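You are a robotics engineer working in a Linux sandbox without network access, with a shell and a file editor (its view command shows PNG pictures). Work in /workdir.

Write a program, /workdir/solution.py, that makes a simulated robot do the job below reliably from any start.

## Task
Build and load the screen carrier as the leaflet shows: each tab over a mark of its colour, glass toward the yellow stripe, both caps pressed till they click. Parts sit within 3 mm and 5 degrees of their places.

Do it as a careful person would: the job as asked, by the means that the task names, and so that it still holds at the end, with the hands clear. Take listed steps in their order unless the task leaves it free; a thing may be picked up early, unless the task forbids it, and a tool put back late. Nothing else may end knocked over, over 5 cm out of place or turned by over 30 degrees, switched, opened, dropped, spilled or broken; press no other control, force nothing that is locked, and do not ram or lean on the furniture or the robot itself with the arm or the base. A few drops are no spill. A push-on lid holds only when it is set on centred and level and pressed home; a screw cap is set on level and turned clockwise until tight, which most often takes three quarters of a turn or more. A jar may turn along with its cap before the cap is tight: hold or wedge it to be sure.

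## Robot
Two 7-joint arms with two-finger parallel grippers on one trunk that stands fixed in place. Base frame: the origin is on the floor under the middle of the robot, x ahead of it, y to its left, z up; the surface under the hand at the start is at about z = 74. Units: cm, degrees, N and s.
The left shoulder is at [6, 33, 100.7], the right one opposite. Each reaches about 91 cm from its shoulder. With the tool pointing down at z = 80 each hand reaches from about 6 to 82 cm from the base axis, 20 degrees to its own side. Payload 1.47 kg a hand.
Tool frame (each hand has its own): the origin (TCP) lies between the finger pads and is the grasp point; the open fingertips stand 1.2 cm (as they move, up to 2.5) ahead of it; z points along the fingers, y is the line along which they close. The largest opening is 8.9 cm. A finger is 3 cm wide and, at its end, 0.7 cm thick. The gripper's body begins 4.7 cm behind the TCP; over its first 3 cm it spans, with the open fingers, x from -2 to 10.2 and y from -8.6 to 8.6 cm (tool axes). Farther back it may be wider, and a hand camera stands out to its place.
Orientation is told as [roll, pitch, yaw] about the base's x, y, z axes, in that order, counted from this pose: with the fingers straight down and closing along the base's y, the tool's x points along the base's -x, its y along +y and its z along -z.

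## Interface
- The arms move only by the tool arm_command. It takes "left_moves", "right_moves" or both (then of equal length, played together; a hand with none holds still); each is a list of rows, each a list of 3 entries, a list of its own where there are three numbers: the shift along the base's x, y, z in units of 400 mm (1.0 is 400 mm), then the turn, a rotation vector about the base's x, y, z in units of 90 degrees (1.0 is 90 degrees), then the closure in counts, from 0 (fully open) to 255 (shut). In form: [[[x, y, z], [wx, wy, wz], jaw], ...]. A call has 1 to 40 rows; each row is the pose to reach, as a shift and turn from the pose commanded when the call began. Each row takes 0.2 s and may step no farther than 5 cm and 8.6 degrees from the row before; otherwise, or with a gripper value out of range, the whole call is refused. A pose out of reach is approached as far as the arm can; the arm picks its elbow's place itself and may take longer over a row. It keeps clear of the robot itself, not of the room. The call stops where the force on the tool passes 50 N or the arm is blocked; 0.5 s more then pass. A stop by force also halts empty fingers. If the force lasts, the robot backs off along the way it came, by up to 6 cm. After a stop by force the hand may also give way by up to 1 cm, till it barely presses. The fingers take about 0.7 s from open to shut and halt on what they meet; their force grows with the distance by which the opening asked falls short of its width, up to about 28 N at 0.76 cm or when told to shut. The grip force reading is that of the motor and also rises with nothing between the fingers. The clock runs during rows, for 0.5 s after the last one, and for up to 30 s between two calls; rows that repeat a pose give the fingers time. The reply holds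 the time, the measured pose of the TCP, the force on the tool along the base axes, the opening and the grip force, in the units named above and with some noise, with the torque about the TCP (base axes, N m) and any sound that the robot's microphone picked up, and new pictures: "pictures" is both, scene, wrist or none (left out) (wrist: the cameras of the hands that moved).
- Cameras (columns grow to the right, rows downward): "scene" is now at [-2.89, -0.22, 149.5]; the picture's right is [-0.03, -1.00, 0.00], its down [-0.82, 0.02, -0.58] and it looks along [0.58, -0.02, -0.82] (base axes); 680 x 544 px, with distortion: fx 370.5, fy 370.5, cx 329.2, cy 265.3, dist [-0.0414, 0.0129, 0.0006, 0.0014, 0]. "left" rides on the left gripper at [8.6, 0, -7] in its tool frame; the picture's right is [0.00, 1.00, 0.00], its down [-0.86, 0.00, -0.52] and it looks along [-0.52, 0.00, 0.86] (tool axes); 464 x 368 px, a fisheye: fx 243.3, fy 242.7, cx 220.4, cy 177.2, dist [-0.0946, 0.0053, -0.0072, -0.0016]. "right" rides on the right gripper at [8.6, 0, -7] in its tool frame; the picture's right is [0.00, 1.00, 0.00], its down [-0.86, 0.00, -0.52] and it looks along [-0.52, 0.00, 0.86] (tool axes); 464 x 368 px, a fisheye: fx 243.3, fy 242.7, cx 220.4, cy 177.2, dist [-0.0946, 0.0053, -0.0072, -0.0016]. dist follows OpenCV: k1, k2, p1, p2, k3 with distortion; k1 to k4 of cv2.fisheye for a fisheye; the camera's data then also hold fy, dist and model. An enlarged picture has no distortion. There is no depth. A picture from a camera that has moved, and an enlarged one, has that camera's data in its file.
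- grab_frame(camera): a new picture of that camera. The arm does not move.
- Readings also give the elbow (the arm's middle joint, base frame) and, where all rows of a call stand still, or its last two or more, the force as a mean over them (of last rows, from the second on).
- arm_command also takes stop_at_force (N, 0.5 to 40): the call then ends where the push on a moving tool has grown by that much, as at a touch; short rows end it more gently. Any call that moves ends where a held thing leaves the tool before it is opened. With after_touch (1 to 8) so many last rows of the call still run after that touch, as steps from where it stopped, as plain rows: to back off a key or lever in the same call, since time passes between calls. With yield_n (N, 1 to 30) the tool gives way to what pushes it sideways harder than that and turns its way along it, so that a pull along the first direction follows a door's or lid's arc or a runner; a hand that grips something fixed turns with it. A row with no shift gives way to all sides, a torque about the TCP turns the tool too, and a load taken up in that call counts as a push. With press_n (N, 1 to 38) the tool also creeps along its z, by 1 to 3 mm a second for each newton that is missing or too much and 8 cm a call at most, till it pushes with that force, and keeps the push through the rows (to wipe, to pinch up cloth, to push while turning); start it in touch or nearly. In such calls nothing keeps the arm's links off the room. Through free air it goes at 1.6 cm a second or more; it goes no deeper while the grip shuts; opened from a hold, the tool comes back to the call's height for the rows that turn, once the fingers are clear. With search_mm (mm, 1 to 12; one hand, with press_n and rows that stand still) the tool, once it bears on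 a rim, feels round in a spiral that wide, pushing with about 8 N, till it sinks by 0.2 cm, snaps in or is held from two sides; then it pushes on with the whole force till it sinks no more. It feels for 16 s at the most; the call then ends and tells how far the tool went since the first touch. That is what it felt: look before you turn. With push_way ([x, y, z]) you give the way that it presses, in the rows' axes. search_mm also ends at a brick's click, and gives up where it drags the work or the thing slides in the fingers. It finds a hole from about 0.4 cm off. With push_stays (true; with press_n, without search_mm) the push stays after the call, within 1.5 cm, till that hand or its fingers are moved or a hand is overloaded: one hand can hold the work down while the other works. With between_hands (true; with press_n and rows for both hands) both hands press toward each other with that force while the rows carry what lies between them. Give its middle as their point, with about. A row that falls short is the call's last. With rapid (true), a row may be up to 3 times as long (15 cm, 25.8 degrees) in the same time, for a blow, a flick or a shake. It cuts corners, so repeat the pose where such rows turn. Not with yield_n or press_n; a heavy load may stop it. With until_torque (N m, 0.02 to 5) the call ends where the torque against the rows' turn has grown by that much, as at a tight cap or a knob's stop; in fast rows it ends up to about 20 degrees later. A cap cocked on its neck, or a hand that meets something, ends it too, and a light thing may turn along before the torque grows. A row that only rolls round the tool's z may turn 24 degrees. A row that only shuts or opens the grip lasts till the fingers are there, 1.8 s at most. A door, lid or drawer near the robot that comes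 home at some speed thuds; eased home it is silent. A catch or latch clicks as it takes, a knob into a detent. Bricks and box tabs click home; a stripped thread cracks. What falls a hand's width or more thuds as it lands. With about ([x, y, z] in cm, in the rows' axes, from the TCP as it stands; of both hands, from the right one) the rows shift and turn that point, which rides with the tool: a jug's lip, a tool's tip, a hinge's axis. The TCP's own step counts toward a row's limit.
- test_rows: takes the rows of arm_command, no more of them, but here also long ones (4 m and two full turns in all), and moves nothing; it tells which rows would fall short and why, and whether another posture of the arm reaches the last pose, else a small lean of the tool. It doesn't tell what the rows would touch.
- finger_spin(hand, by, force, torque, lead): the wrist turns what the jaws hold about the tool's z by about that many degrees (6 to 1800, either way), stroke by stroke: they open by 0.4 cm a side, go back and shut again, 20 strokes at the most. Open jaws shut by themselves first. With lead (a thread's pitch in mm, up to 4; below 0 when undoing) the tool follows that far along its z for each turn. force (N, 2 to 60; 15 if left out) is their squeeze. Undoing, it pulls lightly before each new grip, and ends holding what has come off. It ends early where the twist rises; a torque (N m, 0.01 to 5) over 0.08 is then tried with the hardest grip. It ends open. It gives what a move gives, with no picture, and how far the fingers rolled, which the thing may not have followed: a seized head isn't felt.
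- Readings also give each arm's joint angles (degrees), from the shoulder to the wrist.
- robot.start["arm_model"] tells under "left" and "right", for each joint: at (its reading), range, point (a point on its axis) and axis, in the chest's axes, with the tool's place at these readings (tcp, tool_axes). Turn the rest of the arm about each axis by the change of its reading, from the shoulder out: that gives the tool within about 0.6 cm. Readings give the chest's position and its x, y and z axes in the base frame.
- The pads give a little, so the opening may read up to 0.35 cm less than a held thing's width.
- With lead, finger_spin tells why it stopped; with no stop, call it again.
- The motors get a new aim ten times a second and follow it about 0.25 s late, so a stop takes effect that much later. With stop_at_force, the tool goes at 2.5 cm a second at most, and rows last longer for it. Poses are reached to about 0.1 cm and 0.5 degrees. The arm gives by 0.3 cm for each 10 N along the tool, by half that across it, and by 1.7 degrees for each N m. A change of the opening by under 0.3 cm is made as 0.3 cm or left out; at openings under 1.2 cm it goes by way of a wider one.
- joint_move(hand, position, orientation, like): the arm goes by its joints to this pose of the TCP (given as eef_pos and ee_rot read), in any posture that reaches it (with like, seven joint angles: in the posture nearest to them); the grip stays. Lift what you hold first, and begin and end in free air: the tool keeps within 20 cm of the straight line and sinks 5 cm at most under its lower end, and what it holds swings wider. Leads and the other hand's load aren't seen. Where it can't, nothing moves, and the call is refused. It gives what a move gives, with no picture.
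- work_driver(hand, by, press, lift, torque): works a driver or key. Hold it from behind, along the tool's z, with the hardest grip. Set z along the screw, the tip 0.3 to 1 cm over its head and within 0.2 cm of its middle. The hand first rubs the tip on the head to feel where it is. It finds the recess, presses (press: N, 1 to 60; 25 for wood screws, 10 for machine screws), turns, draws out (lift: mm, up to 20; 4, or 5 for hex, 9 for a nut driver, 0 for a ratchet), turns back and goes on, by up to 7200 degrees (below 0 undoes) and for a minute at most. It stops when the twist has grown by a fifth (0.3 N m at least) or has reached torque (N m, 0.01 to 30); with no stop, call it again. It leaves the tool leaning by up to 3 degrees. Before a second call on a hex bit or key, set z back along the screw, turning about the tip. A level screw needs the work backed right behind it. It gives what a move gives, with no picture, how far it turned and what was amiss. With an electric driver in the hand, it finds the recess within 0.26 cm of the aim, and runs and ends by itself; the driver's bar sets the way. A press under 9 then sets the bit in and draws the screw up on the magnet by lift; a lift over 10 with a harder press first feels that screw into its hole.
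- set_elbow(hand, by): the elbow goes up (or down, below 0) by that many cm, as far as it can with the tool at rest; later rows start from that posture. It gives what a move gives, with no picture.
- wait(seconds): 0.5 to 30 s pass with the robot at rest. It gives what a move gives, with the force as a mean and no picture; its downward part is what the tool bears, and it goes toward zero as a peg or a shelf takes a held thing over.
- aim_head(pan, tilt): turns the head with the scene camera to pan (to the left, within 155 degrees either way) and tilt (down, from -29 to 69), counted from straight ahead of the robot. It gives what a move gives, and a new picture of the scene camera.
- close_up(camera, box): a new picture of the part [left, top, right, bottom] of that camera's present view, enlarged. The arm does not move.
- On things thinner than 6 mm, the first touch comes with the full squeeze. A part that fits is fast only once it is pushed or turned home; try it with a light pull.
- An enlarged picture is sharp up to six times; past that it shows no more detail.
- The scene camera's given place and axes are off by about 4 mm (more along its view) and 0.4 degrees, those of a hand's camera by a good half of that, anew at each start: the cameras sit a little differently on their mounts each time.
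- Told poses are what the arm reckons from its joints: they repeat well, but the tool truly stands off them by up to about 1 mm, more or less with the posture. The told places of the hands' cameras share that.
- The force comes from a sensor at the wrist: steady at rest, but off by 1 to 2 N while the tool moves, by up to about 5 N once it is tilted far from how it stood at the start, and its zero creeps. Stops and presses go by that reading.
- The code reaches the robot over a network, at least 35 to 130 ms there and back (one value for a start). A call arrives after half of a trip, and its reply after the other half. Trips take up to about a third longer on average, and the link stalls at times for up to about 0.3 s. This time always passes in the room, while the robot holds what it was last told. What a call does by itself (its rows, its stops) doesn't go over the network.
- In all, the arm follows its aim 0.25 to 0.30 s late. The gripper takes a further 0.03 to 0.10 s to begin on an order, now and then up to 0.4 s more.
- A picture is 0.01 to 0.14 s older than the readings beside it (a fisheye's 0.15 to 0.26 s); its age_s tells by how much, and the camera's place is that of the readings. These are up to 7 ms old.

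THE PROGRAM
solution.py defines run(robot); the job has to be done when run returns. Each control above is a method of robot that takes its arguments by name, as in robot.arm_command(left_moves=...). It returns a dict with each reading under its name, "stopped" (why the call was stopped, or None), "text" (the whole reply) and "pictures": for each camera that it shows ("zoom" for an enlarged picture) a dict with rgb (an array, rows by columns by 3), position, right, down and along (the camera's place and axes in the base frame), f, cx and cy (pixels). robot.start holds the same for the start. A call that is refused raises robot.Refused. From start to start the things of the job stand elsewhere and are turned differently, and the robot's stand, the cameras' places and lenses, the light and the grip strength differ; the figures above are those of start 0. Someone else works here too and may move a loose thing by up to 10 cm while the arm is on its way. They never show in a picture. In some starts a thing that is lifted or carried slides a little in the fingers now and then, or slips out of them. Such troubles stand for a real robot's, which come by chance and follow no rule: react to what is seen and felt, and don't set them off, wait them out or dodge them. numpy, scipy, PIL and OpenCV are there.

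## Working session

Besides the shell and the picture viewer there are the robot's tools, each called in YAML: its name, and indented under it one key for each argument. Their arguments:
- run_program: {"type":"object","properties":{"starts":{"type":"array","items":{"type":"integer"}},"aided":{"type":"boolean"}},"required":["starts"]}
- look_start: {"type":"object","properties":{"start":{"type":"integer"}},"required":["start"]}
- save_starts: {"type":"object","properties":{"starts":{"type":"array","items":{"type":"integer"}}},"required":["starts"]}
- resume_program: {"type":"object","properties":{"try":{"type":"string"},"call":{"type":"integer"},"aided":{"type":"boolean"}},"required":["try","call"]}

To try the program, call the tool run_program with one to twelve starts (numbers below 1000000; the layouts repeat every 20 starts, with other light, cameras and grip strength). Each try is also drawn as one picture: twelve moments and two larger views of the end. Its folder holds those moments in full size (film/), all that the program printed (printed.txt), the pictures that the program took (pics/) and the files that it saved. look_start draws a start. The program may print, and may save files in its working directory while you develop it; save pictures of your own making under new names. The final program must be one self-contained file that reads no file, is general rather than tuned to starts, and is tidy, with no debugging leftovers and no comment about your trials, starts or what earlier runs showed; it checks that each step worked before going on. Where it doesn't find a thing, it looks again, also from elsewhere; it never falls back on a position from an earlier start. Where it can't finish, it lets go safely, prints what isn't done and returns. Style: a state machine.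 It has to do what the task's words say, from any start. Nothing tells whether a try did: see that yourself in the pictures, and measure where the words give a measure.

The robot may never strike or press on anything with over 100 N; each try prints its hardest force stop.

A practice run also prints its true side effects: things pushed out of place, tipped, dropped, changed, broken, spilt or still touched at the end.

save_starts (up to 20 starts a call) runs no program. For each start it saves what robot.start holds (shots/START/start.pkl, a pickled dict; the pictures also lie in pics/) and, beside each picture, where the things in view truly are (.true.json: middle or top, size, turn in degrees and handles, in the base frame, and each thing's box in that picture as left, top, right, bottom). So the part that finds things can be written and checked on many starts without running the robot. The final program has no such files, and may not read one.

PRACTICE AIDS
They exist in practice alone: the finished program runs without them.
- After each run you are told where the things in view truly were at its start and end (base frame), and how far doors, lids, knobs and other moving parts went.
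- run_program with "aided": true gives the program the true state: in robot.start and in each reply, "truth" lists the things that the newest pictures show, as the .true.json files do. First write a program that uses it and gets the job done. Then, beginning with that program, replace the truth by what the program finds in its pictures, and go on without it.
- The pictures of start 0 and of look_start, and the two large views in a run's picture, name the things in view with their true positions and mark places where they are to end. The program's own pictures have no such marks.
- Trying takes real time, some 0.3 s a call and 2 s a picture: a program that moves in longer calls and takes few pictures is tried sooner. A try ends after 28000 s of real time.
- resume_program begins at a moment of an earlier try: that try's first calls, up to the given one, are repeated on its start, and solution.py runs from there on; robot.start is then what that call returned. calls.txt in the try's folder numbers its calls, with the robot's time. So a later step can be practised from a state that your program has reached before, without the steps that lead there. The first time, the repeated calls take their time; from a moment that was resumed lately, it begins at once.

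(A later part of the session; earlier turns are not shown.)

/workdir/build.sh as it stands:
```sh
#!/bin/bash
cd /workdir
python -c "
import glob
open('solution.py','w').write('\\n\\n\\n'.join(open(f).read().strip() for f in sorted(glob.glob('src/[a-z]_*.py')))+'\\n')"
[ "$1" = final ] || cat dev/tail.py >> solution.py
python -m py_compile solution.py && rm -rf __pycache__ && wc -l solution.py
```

```bash
cd /workdir && cat src/c_parts.py src/e_plan.py
```

```text
# ---------------------------------------------------------------- the things

SLOTS = np.linspace(-7.2, 7.2, 7)
SLOT_COLOURS = ["green"] * 3 + ["purple"] * 2 + ["red"] * 2
TAB_PLACES = {"green": 5.6, "purple": 3.0, "red": -5.0}
TAB_HEIGHTS = {"green": 1.3, "purple": 1.5, "red": 1.7}
HOLDER_SLOTS = np.linspace(-8.7, 8.7, 7)
PIN_SPACING = 9.4
GROOVE = 8.6
LEAFLET_LEAN = frame(pitch=35.0)
BASE_SIZE = np.array([22.8, 21.0, 1.6])


def box(x, y, low, high, length, width):
    return np.array([x - length / 2, y - width / 2, low]), np.array([x + length / 2, y + width / 2, high])


def grips(offsets, tilts):
    return list(itertools.product(offsets, (0, 180), tilts))


@dataclass(eq=False)
class Kind:
    """The looks of a kind of part and the ways to handle it."""
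    name: str
    size: tuple             # length, width and height of its body
    rest: float             # height of its top over the table, where it waits
    patches: list           # for searching by colour
    edges: np.ndarray       # for fitting, seen from above
    blocks: list            # its shape in colours, the most telling last, for finding it however it lies
    extras: list = field(default_factory=list)      # boxes of what stands out from the body
    depth: float = 0.0      # how far the fingers reach down past its top
    openings: tuple = ()    # of the fingers, to take it and to let it go
    entry: float = 0.0      # how far it slides into its seat
    grips: list = field(default_factory=list)       # offset along it, yaw and tilt of the hand
    turns: tuple = (0,)     # about its upright axis, that leave it the same
    least: float = 0.6      # score from which a search takes it for found

    @property
    def is_screen(self):
        return self in SCREENS.values()

    @property
    def tab(self):
        """Where along a screen its tab stands."""
        return TAB_PLACES[self.name.split()[0]]

    @property
    def headings(self):
        """Those that a search has to try."""
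        return [0] if self is CAP else range(0, 360 // len(self.turns), 2)

    @property
    def boxes(self):
        length, width, height = self.size
        return [box(0, 0, -height, 0, length, width)] * (height > 0) + self.extras

    @cached_property
    def skin(self):
        return skin_of(self.blocks)

    @cached_property
    def contour(self):
        return contour_of(self.blocks)


class Drum(Kind):
    """A round part with a hole in its bottom."""

    def rim(self, z, share=1.0):
        return circle(0.0, 0.0, z * self.size[2], share * self.size[0] / 2 - 0.015, 16)

    @cached_property
    def skin(self):
        samples = [(point, unit(point * (1, 1, 0))) for z in (-0.15, -0.38, -0.62, -0.85) for point in self.rim(z)]
        samples += [(point, (0, 0, 1 + 2 * z)) for z in (0, -1) for share in (0.55, 0.85) for point in self.rim(z, share)]
        return np.array([[*point, *normal, 0.15, TINTS.index(tint)]
                         for tint in ("plain", "white") for point, normal in samples])

    @cached_property
    def contour(self):
        top, bottom = self.rim(0), self.rim(-1)
        sides = [outline([top[k - 1], bottom[k - 1], bottom[k], top[k]], "any", normal=unit(top[k - 1] + top[k]))
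                 for k in range(len(top))]
        return np.vstack([outline(top, "any"), outline(bottom[::-1], "any", normal=(0, 0, -1)), *sides,
                          outline(self.rim(-1, 0.33), "white", wall=False, normal=(0, 0, -1))])


def base_kind():
    length, width, height = BASE_SIZE
    marks = [(colour, u, TAB_PLACES[colour]) for u, colour in zip(SLOTS, SLOT_COLOURS)]
    patches = [patch(colour, 1.0, u + np.array([-0.4, 0.4]), v + np.array([-1.1, 1.1]), height)
               for colour, u, v in marks]
    patches.append(patch("yellow", 2.0, -10.77, np.linspace(-7, 7, 6), height))
    edges = [outline(rectangle(u, v, height, 1.6, 3.2), colour, wall=False) for colour, u, v in marks]
    edges.append(edge((-10.28, -7.2, height), (-10.28, 7.2, height), "yellow", wall=False))
    edges.append(outline(rectangle(0, 0, height, length, width), "black", spacing=0.7))
    blocks = [("black", *box(0, 0, 0, height, length, width)), ("yellow", *box(-10.77, 0, 1, height + 0.01, 1.0, 14.4)),
              *((colour, *box(u, v, 1, height + 0.01, 1.6, 3.2)) for colour, u, v in marks)]
    return Kind("base", (length, width, 0.0), 0.0, patches, np.vstack(edges), blocks,
                [box(0, 0, 0, height, length, width)])


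def panel_kind():
    mouths = [(-10.1, -8.7), *((u - 0.455, u + 0.455) for u in SLOTS), (8.7, 10.1)]
    edges = [edge((-10.6, -0.55, 0), (10.6, -0.55, 0), "blue"),
             edge((10.6, -0.5, 0), (10.6, 0.25, 0), "blue", spacing=0.15),
             edge((-10.6, 0.25, 0), (-10.6, -0.5, 0), "blue", spacing=0.15)]
    for low, high in mouths:
        edges += [edge((low, -0.08, 0), (low, 0.28, 0), "blue", wall=False),
                  edge((high, 0.28, 0), (high, -0.08, 0), "blue", wall=False)]
    for (_, low), (high, _) in zip(mouths, mouths[1:]):
        edges.append(edge((high, 0.55, -0.45), (low, 0.55, -0.45), "blue"))
    ribs = np.linspace(-8.4, 8.4, 8)
    patches = [patch("blue", 2.0, np.linspace(-10.3, 10.3, 12), -0.3, (0.0, -2.0, -4.5)),
               patch("blue", 1.0, ribs, 0.3, 0.0),
               patch("blue", -1.0, (-11.3, 11.3), -0.2, 0.0),
               patch("blue", -1.0, ribs, (-1.1, 1.1), 0.0)]
    cuts = np.sort([-10.6, -9.85, -8.95, *(SLOTS - 0.2), *(SLOTS + 0.2), 8.95, 9.85, 10.6])
    blocks = [block("blue", (-10.6, 10.6), (-0.55, -0.05), (-6.6, 0)),
              *(block("blue", rib, (-0.05, 0.55), (-5.5, -0.2)) for rib in cuts.reshape(-1, 2))]
    return Kind("side panel", (21.2, 1.1, 6.6), 7.1, patches, np.vstack(edges), blocks, depth=3.2,
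                openings=(2.3, 2.1), entry=1.1, grips=grips((0.0, -2.5, 2.5, -4.5, 4.5), (0, 10, 20, 30)))


def rail_kind():
    edges = [outline(rectangle(0, 0, 0, 20.0, 0.81), "orange"),
             edge((10, -0.3, 0), (10, 0.3, 0), "orange", spacing=0.1),
             edge((-10, 0.3, 0), (-10, -0.3, 0), "orange", spacing=0.1)]
    along = np.linspace(-9.6, 9.6, 10)
    patches = [patch("orange", 2.0, along, 0.0, (0.0, -1.0, -2.0)),
               patch("orange", -1.0, (-10.6, 10.6), 0.0, 0.0),
               patch("orange", -1.0, along, (-0.9, 0.9), 0.0)]
    blocks = [block("plain", (-0.3, 0.3), (-0.3, 0.3), (0, 2.1)), block("orange", (-10, 10), (-0.4, 0.4), (-2.05, 0)),
              *(block("orange", foot, (-0.4, 0.4), (-3.5, -2.05)) for foot in ((-10, -8.92), (-8.28, 8.28), (8.92, 10)))]
    return Kind("cross rail", (20.0, 0.8, 3.5), 4.0, patches, np.vstack(edges), blocks,
                [box(0, 0, 0, 2.1, 0.9, 0.9)], depth=2.2, openings=(2.2, 1.7), entry=1.4,
                grips=grips((1.0, 3.5, 5.5), (0, 10, 20, 30)), turns=(0, 180), least=0.55)


def screen_kind(colour):
    place, top = TAB_PLACES[colour], TAB_HEIGHTS[colour]
    corners = np.array([(place - 1.1, 0.19, 0.1), (place - 1.1, 0.19, top),
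                        (place + 1.1, 0.19, top), (place + 1.1, 0.19, 0.1)])
    edges = [edge(*ends[::side], colour, wall=False, spacing=0.2, normal=(0, -side, 0))
             for ends in zip(corners[1:], corners) for side in (-1, 1)]
    patches = [patch(colour, 2.0, place + np.array([-0.7, 0.0, 0.7]), 0.2, (0.3, top - 0.4)),
               patch(colour, -1.0, place + np.array([-1.6, 1.6]), 0.2, (0.3, top - 0.4))]
    blocks = [block("black", (-8.2, 8.2), (-0.15, 0.15), (-7.4, 0)),
              block("plain", (-8.05, 8.05), (-0.16, -0.15), (-7.25, -0.15)),
              block("orange", (-7.25, 3.75), (-0.17, -0.16), (-2.85, -1.55)),
              block(colour, (place - 1.1, place + 1.1), (0.15, 0.19), (-1.25, top))]
    return Kind(f"{colour} screen", (16.4, 0.3, 7.4), 8.0, patches, np.vstack(edges), blocks,
                [box(place, 0.19, 0, top, 2.2, 0.1)], depth=1.7, openings=(1.5, 0.95), entry=5.5,
                grips=grips((0.0, -0.3, 0.3, -2.0, 2.0), (0, 10, 20)))


def bar_kind():
    edges = [outline(rectangle(0, 0, 0, 22.0, 2.4), "any"),
             edge((11, -1, 0), (11, 1, 0), "any", spacing=0.2),
             edge((-11, 1, 0), (-11, -1, 0), "any", spacing=0.2)]
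    edges += [outline(circle(x, 0, 0, 0.515)[::-1], "any", wall=False) for x in (-PIN_SPACING, PIN_SPACING)]
    along = np.linspace(-10.5, 10.5, 8)
    patches = [patch("grey", 3.0, along, (-0.7, 0.7), 0.0),
               patch("table", 1.0, along, (-2.4, 2.4), -0.5),
               patch("grey", -1.0, along, (-2.0, 2.0), -0.5),
               patch("grey", -0.7, (-11.8, 11.8), (-0.5, 0.5), -0.5)]
    blocks = [block("grey", (-11, 11), (-1.2, 1.2), (-1, 0))]
    return Kind("keeper bar", (22.0, 2.4, 1.0), 1.0, patches, np.vstack(edges), blocks, depth=0.88,
                openings=(4.0, 3.1), entry=2.1, grips=grips((-3.0,), (0, 10, 20, 30)), turns=(0, 180), least=0.75)


def cap_kind():
    def ring(tint, weight, radius, z):
        return tint, weight / 8, np.array(circle(0, 0, z, radius, 8))

    patches = [ring("white", 2.0, 0.6, 0.0), ring("white", -1.0, 1.6, 0.0), ring("table", 1.0, 2.4, -0.8)]
    return Drum("cap", (2.2, 2.2, 1.7), 1.7, patches, outline(circle(0, 0, -0.12, 1.085, 16), "white", wall=False),
                [block("white", (-0.98, 0.98), (-0.98, 0.98), (-1.7, 0))], depth=1.55, openings=(4.0, 3.2), entry=1.1,
                grips=grips((0.0, -0.75, 0.75), (0, 15, 30, 40)), turns=range(0, 360, 15), least=0.88)


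def holder_kind():
    """The screens' holder, with x along the screens. Its patches are those of a full one."""
    along = np.linspace(-7.5, 7.5, 5)
    patches = [patch("dark", 3.0, along, HOLDER_SLOTS, 7.8),
               patch("table", -1.0, (-8.6, 8.6), np.linspace(-10.3, 10.3, 5), 2.2),
               patch("table", -1.0, along, (-10.3, 10.3), 2.2),
               patch("dark", -1.0, (-9.4, 9.4), HOLDER_SLOTS, 7.8),
               patch("dark", -1.0, along, (-10.2, 10.2), 7.8),
               patch("table", 1.0, (-10.0, 10.0), np.linspace(-10, 10, 5), 0.0),
               patch("table", 1.0, along, (-11.8, 11.8), 0.0)]
    for colour, place in TAB_PLACES.items():
        tabs = [side * place + x for side in (-1, 1) for x in (-0.8, 0.8)]
        patches += [patch(colour, 5.0, tabs, HOLDER_SLOTS, 8.8),
                    patch(colour, -5.0, tabs, HOLDER_SLOTS + 1.45, 8.8)]
    return Kind("screen holder", (18.0, 21.5, 0.0), 0.0, patches,
                outline(rectangle(0, 0, 2.2, 18.0, 21.5), "any", spacing=0.7),
                [("white", *box(0, 0, 0, 2.2, 18.0, 21.5))], [box(0, 0, 0, 2.2, 18.0, 21.5)])


def leaflet_kind():
    """The leaflet's board, told by the two large drawings at its foot. It leans back."""
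    paper = (-18.0, -14.2, -5.8, -2.0, 2.0, 5.0, 15.5, 18.0)
    patches = [patch("dark", 2.0, 0.0, (-12.5, -11.0, -9.0, -7.5, 9.0, 10.5), (2.2, 4.0, 6.0)),
               patch("dark", -2.0, 0.0, paper, (2.2, 4.0, 6.0)),
               patch("table", -2.0, 0.0, paper, (0.6, 4.0, 6.0)),
               patch("table", 1.0, 0.0, paper, -1.5)]
    patches = [(tint, weight, carry(LEAFLET_LEAN, points).round(2)) for tint, weight, points in patches]
    return Kind("leaflet", (0.0, 42.0, 0.0), 0.0, patches, np.zeros((0, 16)),
                [("any", *box(6.5, 0, 0, 33.0, 10.0, 42.0))], [box(5.0, 0, 0, 33.0, 10.0, 42.0)])


def obstacle_kind(name, *blocks):
    """A thing that is only known as an obstacle; its first block encloses it."""
    return Kind(name, (0.0, 0.0, 0.0), 0.0, [], np.zeros((0, 16)), list(blocks), [blocks[0][1:]])


BASE, HOLDER, LEAFLET = base_kind(), holder_kind(), leaflet_kind()
RACK = obstacle_kind("rack", block("grey", (-11.3, 11.3), (-7.5, 7.5), (0.0, 1.5)))
GROUND = obstacle_kind("table", block("plain", (-200, 200), (-200, 200), (TABLE - 50, TABLE)),
                       block("table", (38, 100), (-59, 59), (TABLE - 50, TABLE + 0.01)))
PANEL, RAIL, BAR, CAP = panel_kind(), rail_kind(), bar_kind(), cap_kind()
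SCREENS = {colour: screen_kind(colour) for colour in TAB_PLACES}


@dataclass(eq=False)
class Part:
    """A part and its pose: in the robot's frame while it is loose, else in that of what bears it."""
    kind: Kind
    pose: np.ndarray


def boxes_of(parts, pose=np.eye(4)):
    return [(pose @ part.pose, *each) for part in parts for each in part.kind.boxes]


def blocks_of(parts):
    return [(part.pose, *each) for part in parts for each in part.kind.blocks]


def edges_of(parts):
    return np.vstack([moved_edges(part.kind.edges, part.pose) for part in parts])


def patches_of(parts):
    return [(tint, weight, carry(part.pose, points).round(2))
            for part in parts for tint, weight, points in part.kind.patches]


def screens_in_holder(picture, holder):
    """Reads each slot's colour and which way its screen faces from the tabs."""
    screens = []
    for slot, turn, kind in itertools.product(HOLDER_SLOTS, (0, 180), SCREENS.values()):
        pose = frame(0.0, slot, kind.rest, turn)
        tint, _, points = kind.patches[0]
        share = lookup(picture.tint(tint), picture.project(carry(holder @ pose, points))[None]).mean()
        screens.append((share, Part(kind, pose)))
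    best = [max(screens[k:k + 6], key=lambda pair: pair[0]) for k in range(0, len(screens), 6)]
    return [part for share, part in best if share > 0.25]


def leaflet_steps():
    """The parts in the leaflet's order, each with its pose in the finished carrier."""
    return ([Part(PANEL, frame(0, 8.35, 7.13, 180)), Part(PANEL, frame(0, -8.35, 7.13))]
            + [Part(RAIL, frame(u, 0, 9.3, 90)) for u in (PIN_SPACING, -PIN_SPACING)]
            + [Part(SCREENS[colour], frame(u, 0, 9.0, 90))
               for u, colour in zip(SLOTS[::-1], SLOT_COLOURS[::-1])]
            + [Part(BAR, frame(0, 0, 10.3))]
            + [Part(CAP, frame(u, 0, 12.0)) for u in (PIN_SPACING, -PIN_SPACING)])


# ---------------------------------------------------------------- choosing grips

HOVER = 0.8
LONGEST_DRAG = 4.2
HOOK_OPENING = 6.8


def grip_pose(offset, depth, yaw, tilt):
    """The tool's pose in a part's frame, with the fingers' lowest corner that deep."""
    tips = frame(offset, 0.0, 1.5 * abs(np.sin(np.radians(tilt))) - depth, yaw, tilt)
    return tips @ frame(z=FINGERTIP) @ DOWN


def crowding(tools, opening, obstacles):
    """For each tool pose, a cost for coming near the obstacles, and a high one for meeting them."""
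    hand = hand_boxes(tools, opening)
    return overlap(hand, obstacles, 0.8) + 15 * overlap(hand, obstacles, 0.1)


def tab_clash(tools, screens):
    """For each tool pose, how far the fingers would get into the margin beside a screen's tab."""
    worst = np.zeros(tools.shape[:-2])
    for screen, depth in itertools.product(screens, (0.8, -0.7)):
        x, y, _ = np.moveaxis(carry(inverse(screen.pose), tools[..., :3, 3] + depth * tools[..., :3, 2]), -1, 0)
        worst = np.maximum(worst, (3.1 - np.abs(x - screen.kind.tab)) * (np.abs(y) < 3.6))
    return worst


@dataclass
class Plan:
    cost: float
    hand: str
    grip: np.ndarray        # the tool in the frame of the part where it waits
    seat_grip: np.ndarray   # the tool in the frame of the part's seat
    depth: float


def plan_transfer(kind, source, target, obstacles=(), screens=()):
    """The easiest way to take a part from one pose to the other without changing the grip."""
    holds = np.array([grip_pose(offset, kind.depth, yaw, tilt) for offset, yaw, tilt in kind.grips])
    holds = np.array([frame(yaw=turn) for turn in kind.turns])[:, None] @ holds
    awkward = np.array([0.035 * tilt + 0.2 * abs(offset) + 0.3 * (offset * np.cos(np.radians(yaw)) > 0)
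                        for offset, yaw, tilt in kind.grips])
    taking, setting = source @ holds, target @ holds
    crowded = crowding(taking, kind.openings[0], obstacles)
    screens = [*screens, Part(kind, source)] if kind.is_screen else []
    plans = []
    for hand in SHOULDERS:
        take = crowded + 10 * tab_clash(taking, screens) ** 2 + np.maximum(strain(hand, taking), strain(hand, raised(taking, 2.0)))
        put = 10 * tab_clash(setting, screens) ** 2 + np.maximum(
            strain(hand, setting), strain(hand, raised(setting, kind.entry + HOVER)))
        if kind is BAR:
            put[1:] = np.inf    # the fingers must come down on the side that has no tall tabs
        across = SHOULDERS[hand][1] * (source - target)[1, 3] < 0
        costs = take.min(axis=0) + put.min(axis=0) + awkward + 0.4 * across
        best = costs.argmin()
        plans.append(Plan(costs[best], hand, holds[take[:, best].argmin(), best],
                          holds[put[:, best].argmin(), best], kind.depth))
    return min(plans, key=lambda plan: plan.cost)


def plan_kind(sources, targets, things=(), screens=()):
    """Shares parts of one kind out among their seats. Returns (part, seat, plan) for each."""
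    obstacles = {source: boxes_of(thing for thing in things if thing is not source) for source in sources}
    plans = [[plan_transfer(source.kind, source.pose, target.pose, obstacles[source], screens) for source in sources]
             for target in targets]
    pairs = zip(*linear_sum_assignment([[plan.cost for plan in row] for row in plans]))
    return [(sources[j], targets[i], plans[i][j]) for i, j in pairs]


def cost_of_job(base, loose, steps):
    total = 0.0
    for kind in {part.kind for part in loose}:
        seats = [Part(kind, base @ step.pose) for step in steps if step.kind is kind]
        total += sum(plan.cost for *_, plan in plan_kind([part for part in loose if part.kind is kind], seats))
    return total


def plan_view(hand, eye, place, now, obstacles):
    """The easiest tool pose that has the hand's camera near the eye and the place well in view."""
    out = bearing(place - SHOULDERS[hand])
    tools = np.array([frame(*(eye - back * direction(out)), out, -tilt, side) @ frame(yaw=roll) @ DOWN @ frame(*-CAMERA)
                      for back in (0, 4, 8, 12, 16) for tilt in (0, 15, 30) for side in (-15, 0, 15)
                      for roll in range(60, 301, 30)])
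    x, y, z = ((inverse(tools) @ [*place, 1.0])[:, :3] - CAMERA).T
    askew = (np.degrees(np.arctan2(x, z)) + 17.0) ** 2 / 100 + np.degrees(np.arctan2(y, z)) ** 2 / 600
    moved = np.linalg.norm(tools[:, :3, :3] @ CAMERA + tools[:, :3, 3] - eye, axis=1)
    turned = Rotation.from_matrix(tools[:, :3, :3] @ now[:3, :3].T).magnitude()
    costs = strain(hand, tools) + askew + 0.25 * moved + 0.3 * turned + crowding(tools, FULL_OPENING, obstacles)
    return tools[costs.argmin()]


def plan_press(cap, hand, now):
    """The hand and its pose for pressing on the middle of a cap, with the shut fingers' ends or their edge."""
    tools = np.array([frame(*cap[:3, 3], yaw, tilt) @ DOWN @ frame(1.2 * np.sign(tilt), 0.0, -FINGERTIP)
                      for yaw in range(0, 360, 15) for tilt in (0, 10, -10, 20, -20, 30, -30)])
    effort = 8 * (1 + tools[:, 2, 2]) + 0.2 * Rotation.from_matrix(tools[:, :3, :3] @ now[:3, :3].T).magnitude()
    costs = {each: strain(each, tools) + strain(each, raised(tools, 1.5)) + effort + (each != hand) for each in SHOULDERS}
    hand = min(costs, key=lambda each: costs[each].min())
    return hand, tools[costs[hand].argmin()]


def plan_slide(picture, base, loose, steps):
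    """The shift of the base toward the robot that makes the job easiest; it may be none."""
    def cost(shift):
        return cost_of_job(shifted(base, shift + (0.7, 0.0, 0.0)), loose, steps)

    options = [(cost(np.zeros(3)), np.zeros(3))]
    for lean in (-20, -10, 0, 10, 20):
        way = -direction(heading(far_edge(base)) + lean)
        for length in range(room_to_slide(picture, base, way), 2, -2):
            effort = 3.0 + 0.25 * length + abs(lean) / 30
            if effort < min(total for total, _ in options):
                options.append((effort + cost(length * way), length * way))
    return min(options, key=lambda option: option[0])[1]


def plan_hook(base, slide, obstacles):
    """The hand and its poses for drawing the base along by its far edge.

    The hand leans less as it comes nearer, and rolls about the line on which it touches.
    """
    edge, way = far_edge(base), unit(slide)
    along = -np.linalg.norm((edge - base)[:3, 3]) * (way @ edge[:3, 1]) / abs(way @ edge[:3, 0])
    touch = edge @ frame(0.7, np.clip(along, -5.0, 5.0), BASE_SIZE[2])
    lengths = np.linspace(0.0, np.linalg.norm(slide) + 1.0, int(np.linalg.norm(slide) / 1.5) + 2)
    tilts = np.array([np.linspace(first, last, len(lengths))
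                      for first in range(10, 46, 5) for last in range(5, first + 1, 5)])
    hooks = np.array([[shifted(touch, way * length) @ frame(yaw=180.0, pitch=tilt) @ DOWN @ frame(1.5, 0.0, -0.6)
                       for length, tilt in zip(lengths, row)] for row in tilts])
    awkward = crowding(hooks, HOOK_OPENING, obstacles) + 0.03 * tilts
    costs = {hand: (strain(hand, hooks) + awkward).sum(axis=1) + 0.05 * np.ptp(tilts, axis=1) for hand in SHOULDERS}
    hand = min(costs, key=lambda hand: costs[hand].min())
    return hand, hooks[costs[hand].argmin()]


def plan_drag(holder, screens):
    """The shift of the holder that brings its farthest screen within reach; it may be none."""
    def excess(lift):
        return max(min(posture(hand, raised(screen.pose @ grip_pose(0.0, screen.kind.depth, 0, 0), lift))[0]
                       for hand in SHOULDERS) for screen in screens) - STRETCH

    length = min(LONGEST_DRAG, excess(9.2) + 1.0) * (excess(2.0) > -0.8)
    return -np.sign(holder[0, 1]) * holder[:3, 1] * length


def plan_drag_grip(screens):
    """The nearest screen, and a deep grip on its middle."""
    screen = min(screens, key=lambda screen: screen.pose[0, 3])
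    holds = [grip_pose(0.0, 3.5, yaw, 0) for yaw in (0, 180)]
    plans = [Plan(strain(hand, screen.pose @ hold), hand, hold, hold, 3.5) for hand in SHOULDERS for hold in holds]
    return screen, min(plans, key=lambda plan: plan.cost)


def far_edge(base):
    """The middle of the base's far edge, as a pose whose x points away from the robot."""
    turn = 90 * round(-heading(base) / 90)
    return base @ frame(yaw=turn) @ frame(BASE_SIZE[turn // 90 % 2] / 2)


def room_to_slide(picture, base, way):
    """How far the base can slide this way before it meets something or the table's edge."""
    length, width, _ = BASE_SIZE
    rim = carry(base, outline(rectangle(0, 0, 0, length + 0.6, width + 0.6), "any", spacing=1.0)[:, :3])
    for step in range(1, 25):
        points = rim + step * way
        outside = np.any(np.abs(carry(inverse(base), points)[:, :2]) > BASE_SIZE[:2] / 2 + 1.2, axis=1)
        outside &= (points - base[:3, 3]) @ way > 0
        if np.sum(lookup(picture.tint("table"), picture.project(points)[None])[0, outside] < 0.3) > 1:
            return step - 1
    return 24


def slanted(seat, kind, spacing, steps):
    """Poses over a seat, each by a shift along the part and the lifts of two points at its foot."""
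    height = kind.size[2]
    return [seat @ frame(shift, 0.0, (front + back) / 2 - height, pitch=np.degrees((back - front) / spacing))
            @ frame(z=height) for shift, front, back in steps]


def panel_way(seat):
    """A panel's front end goes into the groove first, and along it to its end."""
    return slanted(seat, PANEL, PANEL.size[0],
                   [(-0.4, 1.8, 2.6), (-0.4, 0.55, 1.45), (0.2, 0.55, 1.45), (0.2, 0.55, 0.55), (0, 0.4, 0.4), (0, 0, 0)])


def rail_way(seat, front, back):
    """A rail's way onto two panels whose tops stand off their places by so much along it.

    Its front notch takes one panel and pushes it over, till the other notch is above the second.
    """
    return slanted(seat, RAIL, 2 * GROOVE,
                   [(front, 2.0, 3.0), (front, 0.75, 1.75), (back, 0.75, 1.75), (back, 0.75, 0.75), (0, 0.7, 0.7), (0, 0, 0)])


def screen_way(seat, kind):
    """A screen's front corner goes into its slot first and up to the wall, which leaves all the play to the other.

    That one wags from side to side as it sinks, so as not to catch in the mouth of its slot.
    """
    length = kind.size[0]
    pivot = seat @ frame(x=length / 2)
    sinking = slanted(seat, kind, length, np.linspace((0.3, 4.5, 5.45), (0.05, 4.5, 4.6), 16))
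    return [*slanted(seat, kind, length, [(-0.2, 6.2, 7.2), (-0.2, 4.5, 5.6), (0.3, 4.5, 5.6)]),
            *(pivot @ frame(yaw=0.7 * (-1) ** (k // 2)) @ inverse(pivot) @ pose for k, pose in enumerate(sinking)),
            raised(seat, 4.0), seat]
```

```bash
cd /workdir && cat dev/capsit.py dev/resume.sh dev/tail.py; ls; ls runs 2>/dev/null | tail -5
```

```text
import sys; sys.path.insert(0,'/workdir/dev')
from ov import *
ims=[]
for a in sys.argv[1:]:
    run,k=a.split(':'); d=fits(run)[int(k)]; p=picture(run,d)
    im=overlay(p,d['edges'],d['pose'],5,label='')
    c=(p.project(d['pose'][:3,3])*5).astype(int); raw=cv2.resize(p.rgb.astype(np.uint8),None,fx=5,fy=5,interpolation=cv2.INTER_CUBIC)
    s=np.s_[max(0,c[1]-190):c[1]+190,max(0,c[0]-190):c[0]+190]
    ims.append(np.vstack([raw[s],im[s]]))
grid(ims,len(ims))
#!/bin/bash
# resume.sh RUN STEP [extra.py]: builds solution.py to go on from that saved state; prints the call
cd /workdir; ./build.sh >/dev/null
echo "RESUME = '$(base64 -w0 runs/$1/state$2.pkl)'" >> solution.py
[ -n "$3" ] && cat $3 >> solution.py
grep "STATE $2 " runs/$1/log.txt

STATES_DEV = "find_base calibrate survey choose find_part find_screen grasp align insert secure release check finish slide_base slide_holder arrange recover drag_holder press_top inspect salvage hand_over stand_cap push_free".split()

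# ======================= development logging
import sys as _sys, time as _time, os as _os, pickle as _pickle
_LOG = open("log.txt", "w")
_S = {"n": 0, "pic": 0, "job": None, "truth": None, "k": 0}
def L(*a):
    _LOG.write(" ".join(str(x) for x in a) + "\n"); _LOG.flush()
def F(v, n=2):
    return "[" + " ".join(f"{x:.{n}f}" for x in np.ravel(v)) + "]"
_call = Link.call
def call(self, control, **a):
    try: r = _call(self, control, **a)
    except self.robot.Refused as e:
        L("    REFUSED", control, str(e)[:300]); raise
    _S["n"] += 1
    if r.get("pictures"): _S["pic"] = _S["n"]
    hand = next((h for h in SHOULDERS if f"{h}_moves" in a), None)
    if hand:
        g = lambda k: r[f"{hand}_{k}"]
        extra = {k: v for k, v in a.items() if not k.endswith("_moves")}
        snd = [l for l in r["text"].split("\n") if any(w in l.lower() for w in ("sound", "click", "thud", "heard", "micro", "search", "felt", "touch", "sank"))]
        L(f"    #{_S['n']} t{r['time']:.0f} {hand[0]} n{len(a[hand+'_moves'])}", F(g("eef_pos")), F(g("ee_rot"), 1), "F", F(g("wrist_force"), 1), "M", F(g("moment")), "o", g("opening"), ("J" + F(g("joint angles"), 0)) if len(a[hand+'_moves']) > 9 or "out of reach" in r["text"] else "", "OOR" * ("out of reach" in r["text"]), extra or "", (r["stopped"] or "").replace("stopped in ","").replace("the force on the tool","force")[:70], snd or "")
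    elif control not in ("grab_frame", "close_up"):
        L(f"    #{_S['n']} {control}", a, r.get("stopped") or "", *([f"t{r['time']:.0f}", F(r[a['hand']+'_eef_pos']), "J" + F(r[a['hand']+'_joint angles'], 0)] if "hand" in a else []))
    if r.get("pictures") and r.get("truth"):
        _S["truth"] = r["truth"]; _S.setdefault("all", {})[_S["n"]] = r["truth"]
        j = _S["job"]
        if j is not None and j.load:
            k = j.seat.kind; p = j.arm.pose @ j.load.pose
            t = truth_near(k, p)
            if t: L("      held truth: rel", F(t[0]), "yaw", f"{t[1]:.1f}", "tilt", t[2], f"own {np.degrees(np.arccos(np.clip(p[2,2],-1,1))):.0f}")
    return r
Link.call = call
_NAMES = {"base": ("carrier base", 90, -0.8), "side panel": ("ribbed", 270, 3.3), "cross rail": ("notched", 0, 0.7), "keeper bar": ("keeper", 90, 0.5), "cap": ("cap", 0, 0.85), "screen holder": ("screen holder", 0, -1.1)}
for _c, _h in TAB_HEIGHTS.items(): _NAMES[f"{_c} screen"] = (_c, 180, (7.4 - _h) / 2)
def truth_near(kind, pose):
    name, dyaw, dz = _NAMES[kind.name]
    c = carry(pose, (0, 0, -dz))
    T = [t for t in _S["truth"] or [] if name in t["name"]]
    if not T: return None
    t = min(T, key=lambda t: np.linalg.norm(t["centre"] - c))
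    return pose[:3, :3].T @ (t["centre"] - c), (t["yaw"] + dyaw - heading(pose) + 90) % 180 - 90, t["tilt"]
_KINDS = [BASE, HOLDER, PANEL, RAIL, BAR, CAP, *SCREENS.values()]
_fit = fit
def fit(pictures, edges, guess, freedom, reach=0.4, **kw):
    picture = pictures[0]
    r = _fit(pictures, edges, guess, freedom, reach, **kw)
    if _S.get("quiet"): return r
    kind = next((k for k in _KINDS if k.edges is edges or k.__dict__.get('contour') is edges), None)
    t = kind and truth_near(kind, r.pose)
    _S["k"] += 1
    L(f"      fit{_S['k']} pic{_S['pic']} {kind.name if kind else 'group'} sup {r.support:.2f} of {r.visible} moved", F(unframe(inverse(guess) @ r.pose)), "at", F(unframe(r.pose)[:4]), f"truth {F(t[0])} {t[1]:.1f} tilt {t[2]}" if t else "")
    _pickle.dump(dict(pic=_S["pic"], cam=picture.pose, focal=picture.focal, centre=picture.centre, fisheye=picture.fisheye, blockers=list(picture.blockers), edges=edges, guess=guess, pose=r.pose, freedom=freedom, reach=reach, shape=picture.rgb.shape), _FITS); _FITS.flush()
    return r
_FITS = open("fits.pkl", "wb")
_see_load = see_load
def see_load(picture, kind, tool, held):
    _S["quiet"] = True; r = _see_load(picture, kind, tool, held); _S["quiet"] = False
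    t = truth_near(kind, tool @ r)
    L("      load moved", F(unframe(inverse(held) @ r)), f"truth {F(t[0])} {t[1]:.1f} tilt {t[2]}" if t else "")
    return r
_see_panel = Bench.see_panel
def see_panel(self, picture, seat):
    _S["quiet"] = True; r = _see_panel(self, picture, seat); _S["quiet"] = False
    t = truth_near(PANEL, r.pose)
    L(f"      panel sup {r.support:.2f} of {r.visible} off", F(unframe(inverse(self.base @ seat.pose) @ r.pose)[:2]), f"truth {F(t[0])} tilt {t[2]}" if t else "")
    return r
Bench.see_panel = see_panel
_search = search
def search(picture, patches, centre, *a, **kw):
    t0 = _time.process_time()
    r = _search(picture, patches, centre, *a, **kw)
    kind = next((k for k in _KINDS if k.patches is patches), None)
    L(f"      search pic{_S['pic']} {kind.name if kind else 'group'} {_time.process_time()-t0:.1f}s", *[f"{s:.2f}{F(unframe(p)[[0,1,3]],1)}" for s, p in r])
    return r
def _wrap_state(name):
    f = getattr(Job, name)
    def g(self):
        _S["job"] = self
        L(name, self.bench.todo[0].kind.name if self.bench.todo else "", f"step {len(self.bench.built)}")
        r = f(self)
        if name == "choose" and self.plan is not None: L("      plan", self.plan.hand, f"{self.plan.cost:.1f}", F(unframe(self.plan.grip @ DOWN), 1), F(unframe(self.plan.seat_grip @ DOWN), 1))
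        if name == "calibrate": L("      cameras", *[F(unframe(a.camera_correction)) for a in self.arms.values()], F(unframe(self.bench.base)))
        if name == 'arrange': L('      slide', F(self.slide), 'drag', F(self.drag))
        if name == "inspect" and self.load:
            t = truth_near(self.load.kind, self.arm.pose @ self.load.pose); L("      in hand", F(unframe(inverse(self.load.pose) @ DOWN), 1), "truth", t and F(t[0]), t and f"{t[1]:.1f}", "->", r.__name__)
        if name == "insert": L("      short", "ok" if r.__name__ == "release" else "STUCK")
        return r
    g.__name__ = name; setattr(Job, name, g)
import inspect as _inspect
for _n in STATES_DEV:
    if hasattr(Job, _n): _wrap_state(_n)
_again = Job.again
def again(self, state, reason, *a, **k):
    L("!! AGAIN", reason)
    return _again(self, state, reason, *a, **k)
Job.again = again



def _quiet(f):
    def g(*a, **k):
        q = _S.get("quiet"); _S["quiet"] = True
        try: return f(*a, **k)
        finally: _S["quiet"] = q
    return g
_locate = _quiet(locate)
def locate(pictures, kind, expected, things, *a):
    r = _locate(pictures, kind, expected, things, *a)
    _S["case"] = _S.get("case", 0) + 1
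    j = _S["job"]; b = j.bench; P = lambda parts: [(p.kind.name, p.pose) for p in parts]
    _pickle.dump(dict(pictures=[_plain(p) for p in pictures], head=None, base=b.base, holder=b.holder, rack=b.rack, leaflet=b.leaflet, built=P(b.built), todo=P(b.todo),
                      loose=P([p for p in b.loose if p is not j.part]), part=P([j.part])[0], seat=P([j.seat])[0], last_seen=expected[0], found=r and r.pose,
                      truth={k: v for k, v in _S["all"].items() if k > _S["n"] - 40}), open(f"case{_S['case']}.pkl", "wb"))
    t = r and truth_near(kind, r.pose)
    L(f"      locate case{_S['case']}", r and f"sup {r.support:.2f} of {r.visible} at {F(unframe(r.pose), 1)}", t and f"truth {F(t[0])} tilt {t[2]} own {np.degrees(np.arccos(np.clip(r.pose[2,2],-1,1))):.0f}")
    return r
_see_in_hand = _quiet(see_in_hand)
def see_in_hand(picture, load, tool, span, things):
    r = _see_in_hand(picture, load, tool, span, things)
    _S["hand"] = _S.get("hand", 0) + 1
    _pickle.dump(dict(picture=_plain(picture), kind=load.kind.name, held=load.pose, tool=tool, span=span, things=[(p.kind.name, p.pose) for p in things], found=[s.pose for s in r], truth=_S["truth"]), open(f"hand{_S['hand']}.pkl", "wb"))
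    t = truth_near(load.kind, tool @ r[0].pose)
    L(f"      hand{_S['hand']}", *[f"{s.support:.2f}/{s.visible}" for s in r], "moved", F(unframe(inverse(load.pose) @ r[0].pose), 1), t and f"truth {F(t[0])} {t[1]:.1f}")
    return r
_plan_salvage, _plan_handover = plan_salvage, plan_handover
def plan_salvage(goal, pose, *a):
    h, g = _plan_salvage(goal, pose, *a)
    if pose is not _S["job"].part.pose: return h, g
    L("      grip", h, f"c{g.costs:.1f} span {g.spans} ov {overlap(g.sweep(pose, (0, 2, 5)), a[0]):.1f} tip", F((g.tools @ (0, 0, 2.5, 1))[:3], 1), "dir", F(g.tools[:3, 2], 1), "at", F((pose @ g.tools)[:3, 3]), F((pose @ g.tools)[:3, 2], 1))
    return h, g
def plan_handover(goal, hand, load, span, *a):
    g, X = _plan_handover(goal, hand, load, span, *a)
    _pickle.dump((goal.kind.name, goal.pose, goal.obstacles, hand, load.pose, span, a), open(f"pass{_S['n']}.pkl", "wb"))
    L("      pass", f"c{g.costs:.1f} tip", F((g.tools @ (0, 0, 2.5, 1))[:3], 1), "dir", F(g.tools[:3, 2], 1), "A", F((X @ inverse(load.pose))[:3, 2], 1), "B", F((X @ g.tools)[:3, 3]), F((X @ g.tools)[:3, 2], 1))
    return g, X
_plan_push = plan_push
def plan_push(*a):
    s = _plan_push(*a)
    if s: L("      shove", s.hand, f"c{s.cost:.1f}", F(unframe(s.tool @ DOWN), 1), F(s.shift, 0))
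    return s
_take = Job.take
def take(arm, tool, grip):
    r = _take(arm, tool, grip); j = _S["job"]
    if not r:
        L("      MISS")
        if j.load: j.head_view(tool[:3, 3] + np.array([(0, -14, -8), (0, 14, 18)]))
    return r
Job.take = staticmethod(take)
_ways_out = ways_out
def ways_out(*a):
    w = _ways_out(*a); L("      shove ways", *[F(x[0], 0) for x in w[:12:3]]); return w
def _plain(p): return dict(rgb=p.rgb.astype(np.uint8), focal=p.focal, centre=p.centre, fisheye=p.fisheye, pose=p.pose, blockers=list(p.blockers))
_give_up = Job.give_up
def give_up(self, trouble):
    L("GIVE UP", trouble)
    return _give_up(self, trouble)
Job.give_up = give_up

# ---- injected drops
DROP_STEPS = lambda rng: []
STOP_AFTER = 99
SEED = 0
TUMBLE = []
_travel, _init, _choose = Arm.travel, Job.__init__, Job.choose
def init(self, robot):
    _init(self, robot)
    _S["rng"] = np.random.default_rng(int(abs(sum(robot.start["left_eef_pos"]) * 1000 + sum(robot.start["right_eef_pos"]) * 37)) + sum(int(p["rgb"][::9, ::9].sum()) for p in robot.start["pictures"].values()) + SEED)
    _S["drops"] = list(DROP_STEPS(_S["rng"])); L("drops", _S["drops"])
Job.__init__ = init
Job.choose = lambda self: None if len(self.bench.built) >= STOP_AFTER else _choose(self)
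def travel(self, tool, opening=None, clear=CLEAR_HEIGHT):
    j = _S["job"]
    if self.load and len(j.bench.built) in _S["drops"] and distance(tool, self.pose) > 5:
        _S["drops"].remove(len(j.bench.built))
        poses = self.route(tool, clear)
        if TUMBLE: poses = steps([self.aim, raised(self.aim, 5), raised(self.aim, 8) @ frame(pitch=TUMBLE[0]), raised(self.aim, -1) @ frame(pitch=TUMBLE[0])], 3); TUMBLE.append(TUMBLE.pop(0)); poses += poses[-1:] * 3
        k = int(_S["rng"].integers(3, max(4, min(len(poses) - 2, 22))))
        if TUMBLE: k = len(poses) - 2
        rows = []
        for i, p in enumerate(poses[:k + 2]):
            turn = Rotation.from_matrix(p[:3, :3] @ self.aim[:3, :3].T).as_rotvec(degrees=True)
            rows.append([((p[:3, 3] - self.aim[:3, 3]) / 40).tolist(), (turn / 90).tolist(), SHUT if i < k else int(255 * (1 - (self.opening + 1.0) / 8.89))])
        L("INJECT drop at row", k, "of", len(poses))
        self.link.call("arm_command", **{f"{self.hand}_moves": rows})
        self.jaw, self.aim = rows[-1][2], self.pose
        raise Dropped
    return _travel(self, tool, opening, clear)
Arm.travel = travel


# ---- saved states, for resuming
import io as _io, base64 as _b64
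_NAMED = {k.name: k for k in _KINDS + [RACK, LEAFLET]}
class _P(_pickle.Pickler):
    def persistent_id(self, o): return ("kind", o.name) if isinstance(o, Kind) else ("part", o.kind.name, o.pose) if isinstance(o, Part) else None
class _U(_pickle.Unpickler):
    def persistent_load(self, p): return _NAMED[p[1]] if p[0] == "kind" else Part(_NAMED[p[1]], p[2])
_choose2 = Job.choose
def choose(self):
    f = f"state{len(self.bench.built)}.pkl"
    if not _os.path.exists(f):
        _P(open(f, "wb")).dump(dict(n=_S["n"], bench=vars(self.bench), scene=self.scene_correction, drag=self.drag, arms={h: (a.jaw, a.aim, a.camera_correction) for h, a in self.arms.items()}))
        L("STATE", len(self.bench.built), "call", _S["n"])
    return _choose2(self)
Job.choose = choose
RESUME = None
_find_base = Job.find_base
def find_base(self):
    global RESUME
    if not RESUME: return _find_base(self)
    d = _U(_io.BytesIO(_b64.b64decode(RESUME))).load(); RESUME = None
    vars(self.bench).update(d["bench"]); self.scene_correction, self.drag = d["scene"], d["drag"]; _S["n"] = d["n"]; _S["job"] = self
    for h, a in self.arms.items(): a.jaw, a.aim, a.camera_correction = d["arms"][h]
    if not DROPPED: return self.choose
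    name, pose, last, _S["n"] = DROPPED
    self.seat = self.bench.todo[0]; self.part = min((p for p in self.bench.loose if p.kind.name == name), key=lambda p: distance(p.pose, np.array(pose)))
    self.part.pose = np.array(last)
    for a in self.arms.values(): a.aim = a.pose; a.set_jaw(a.opening)
    self.arm = self.arms["right"]
    return self.recover
DROPPED = None
Job.find_base = find_base
backup
build.sh
dev
pics
runs
shots
solution.py
src
start0
view
044_start116
044_start118
044_start119
045_start109
046_start109
```

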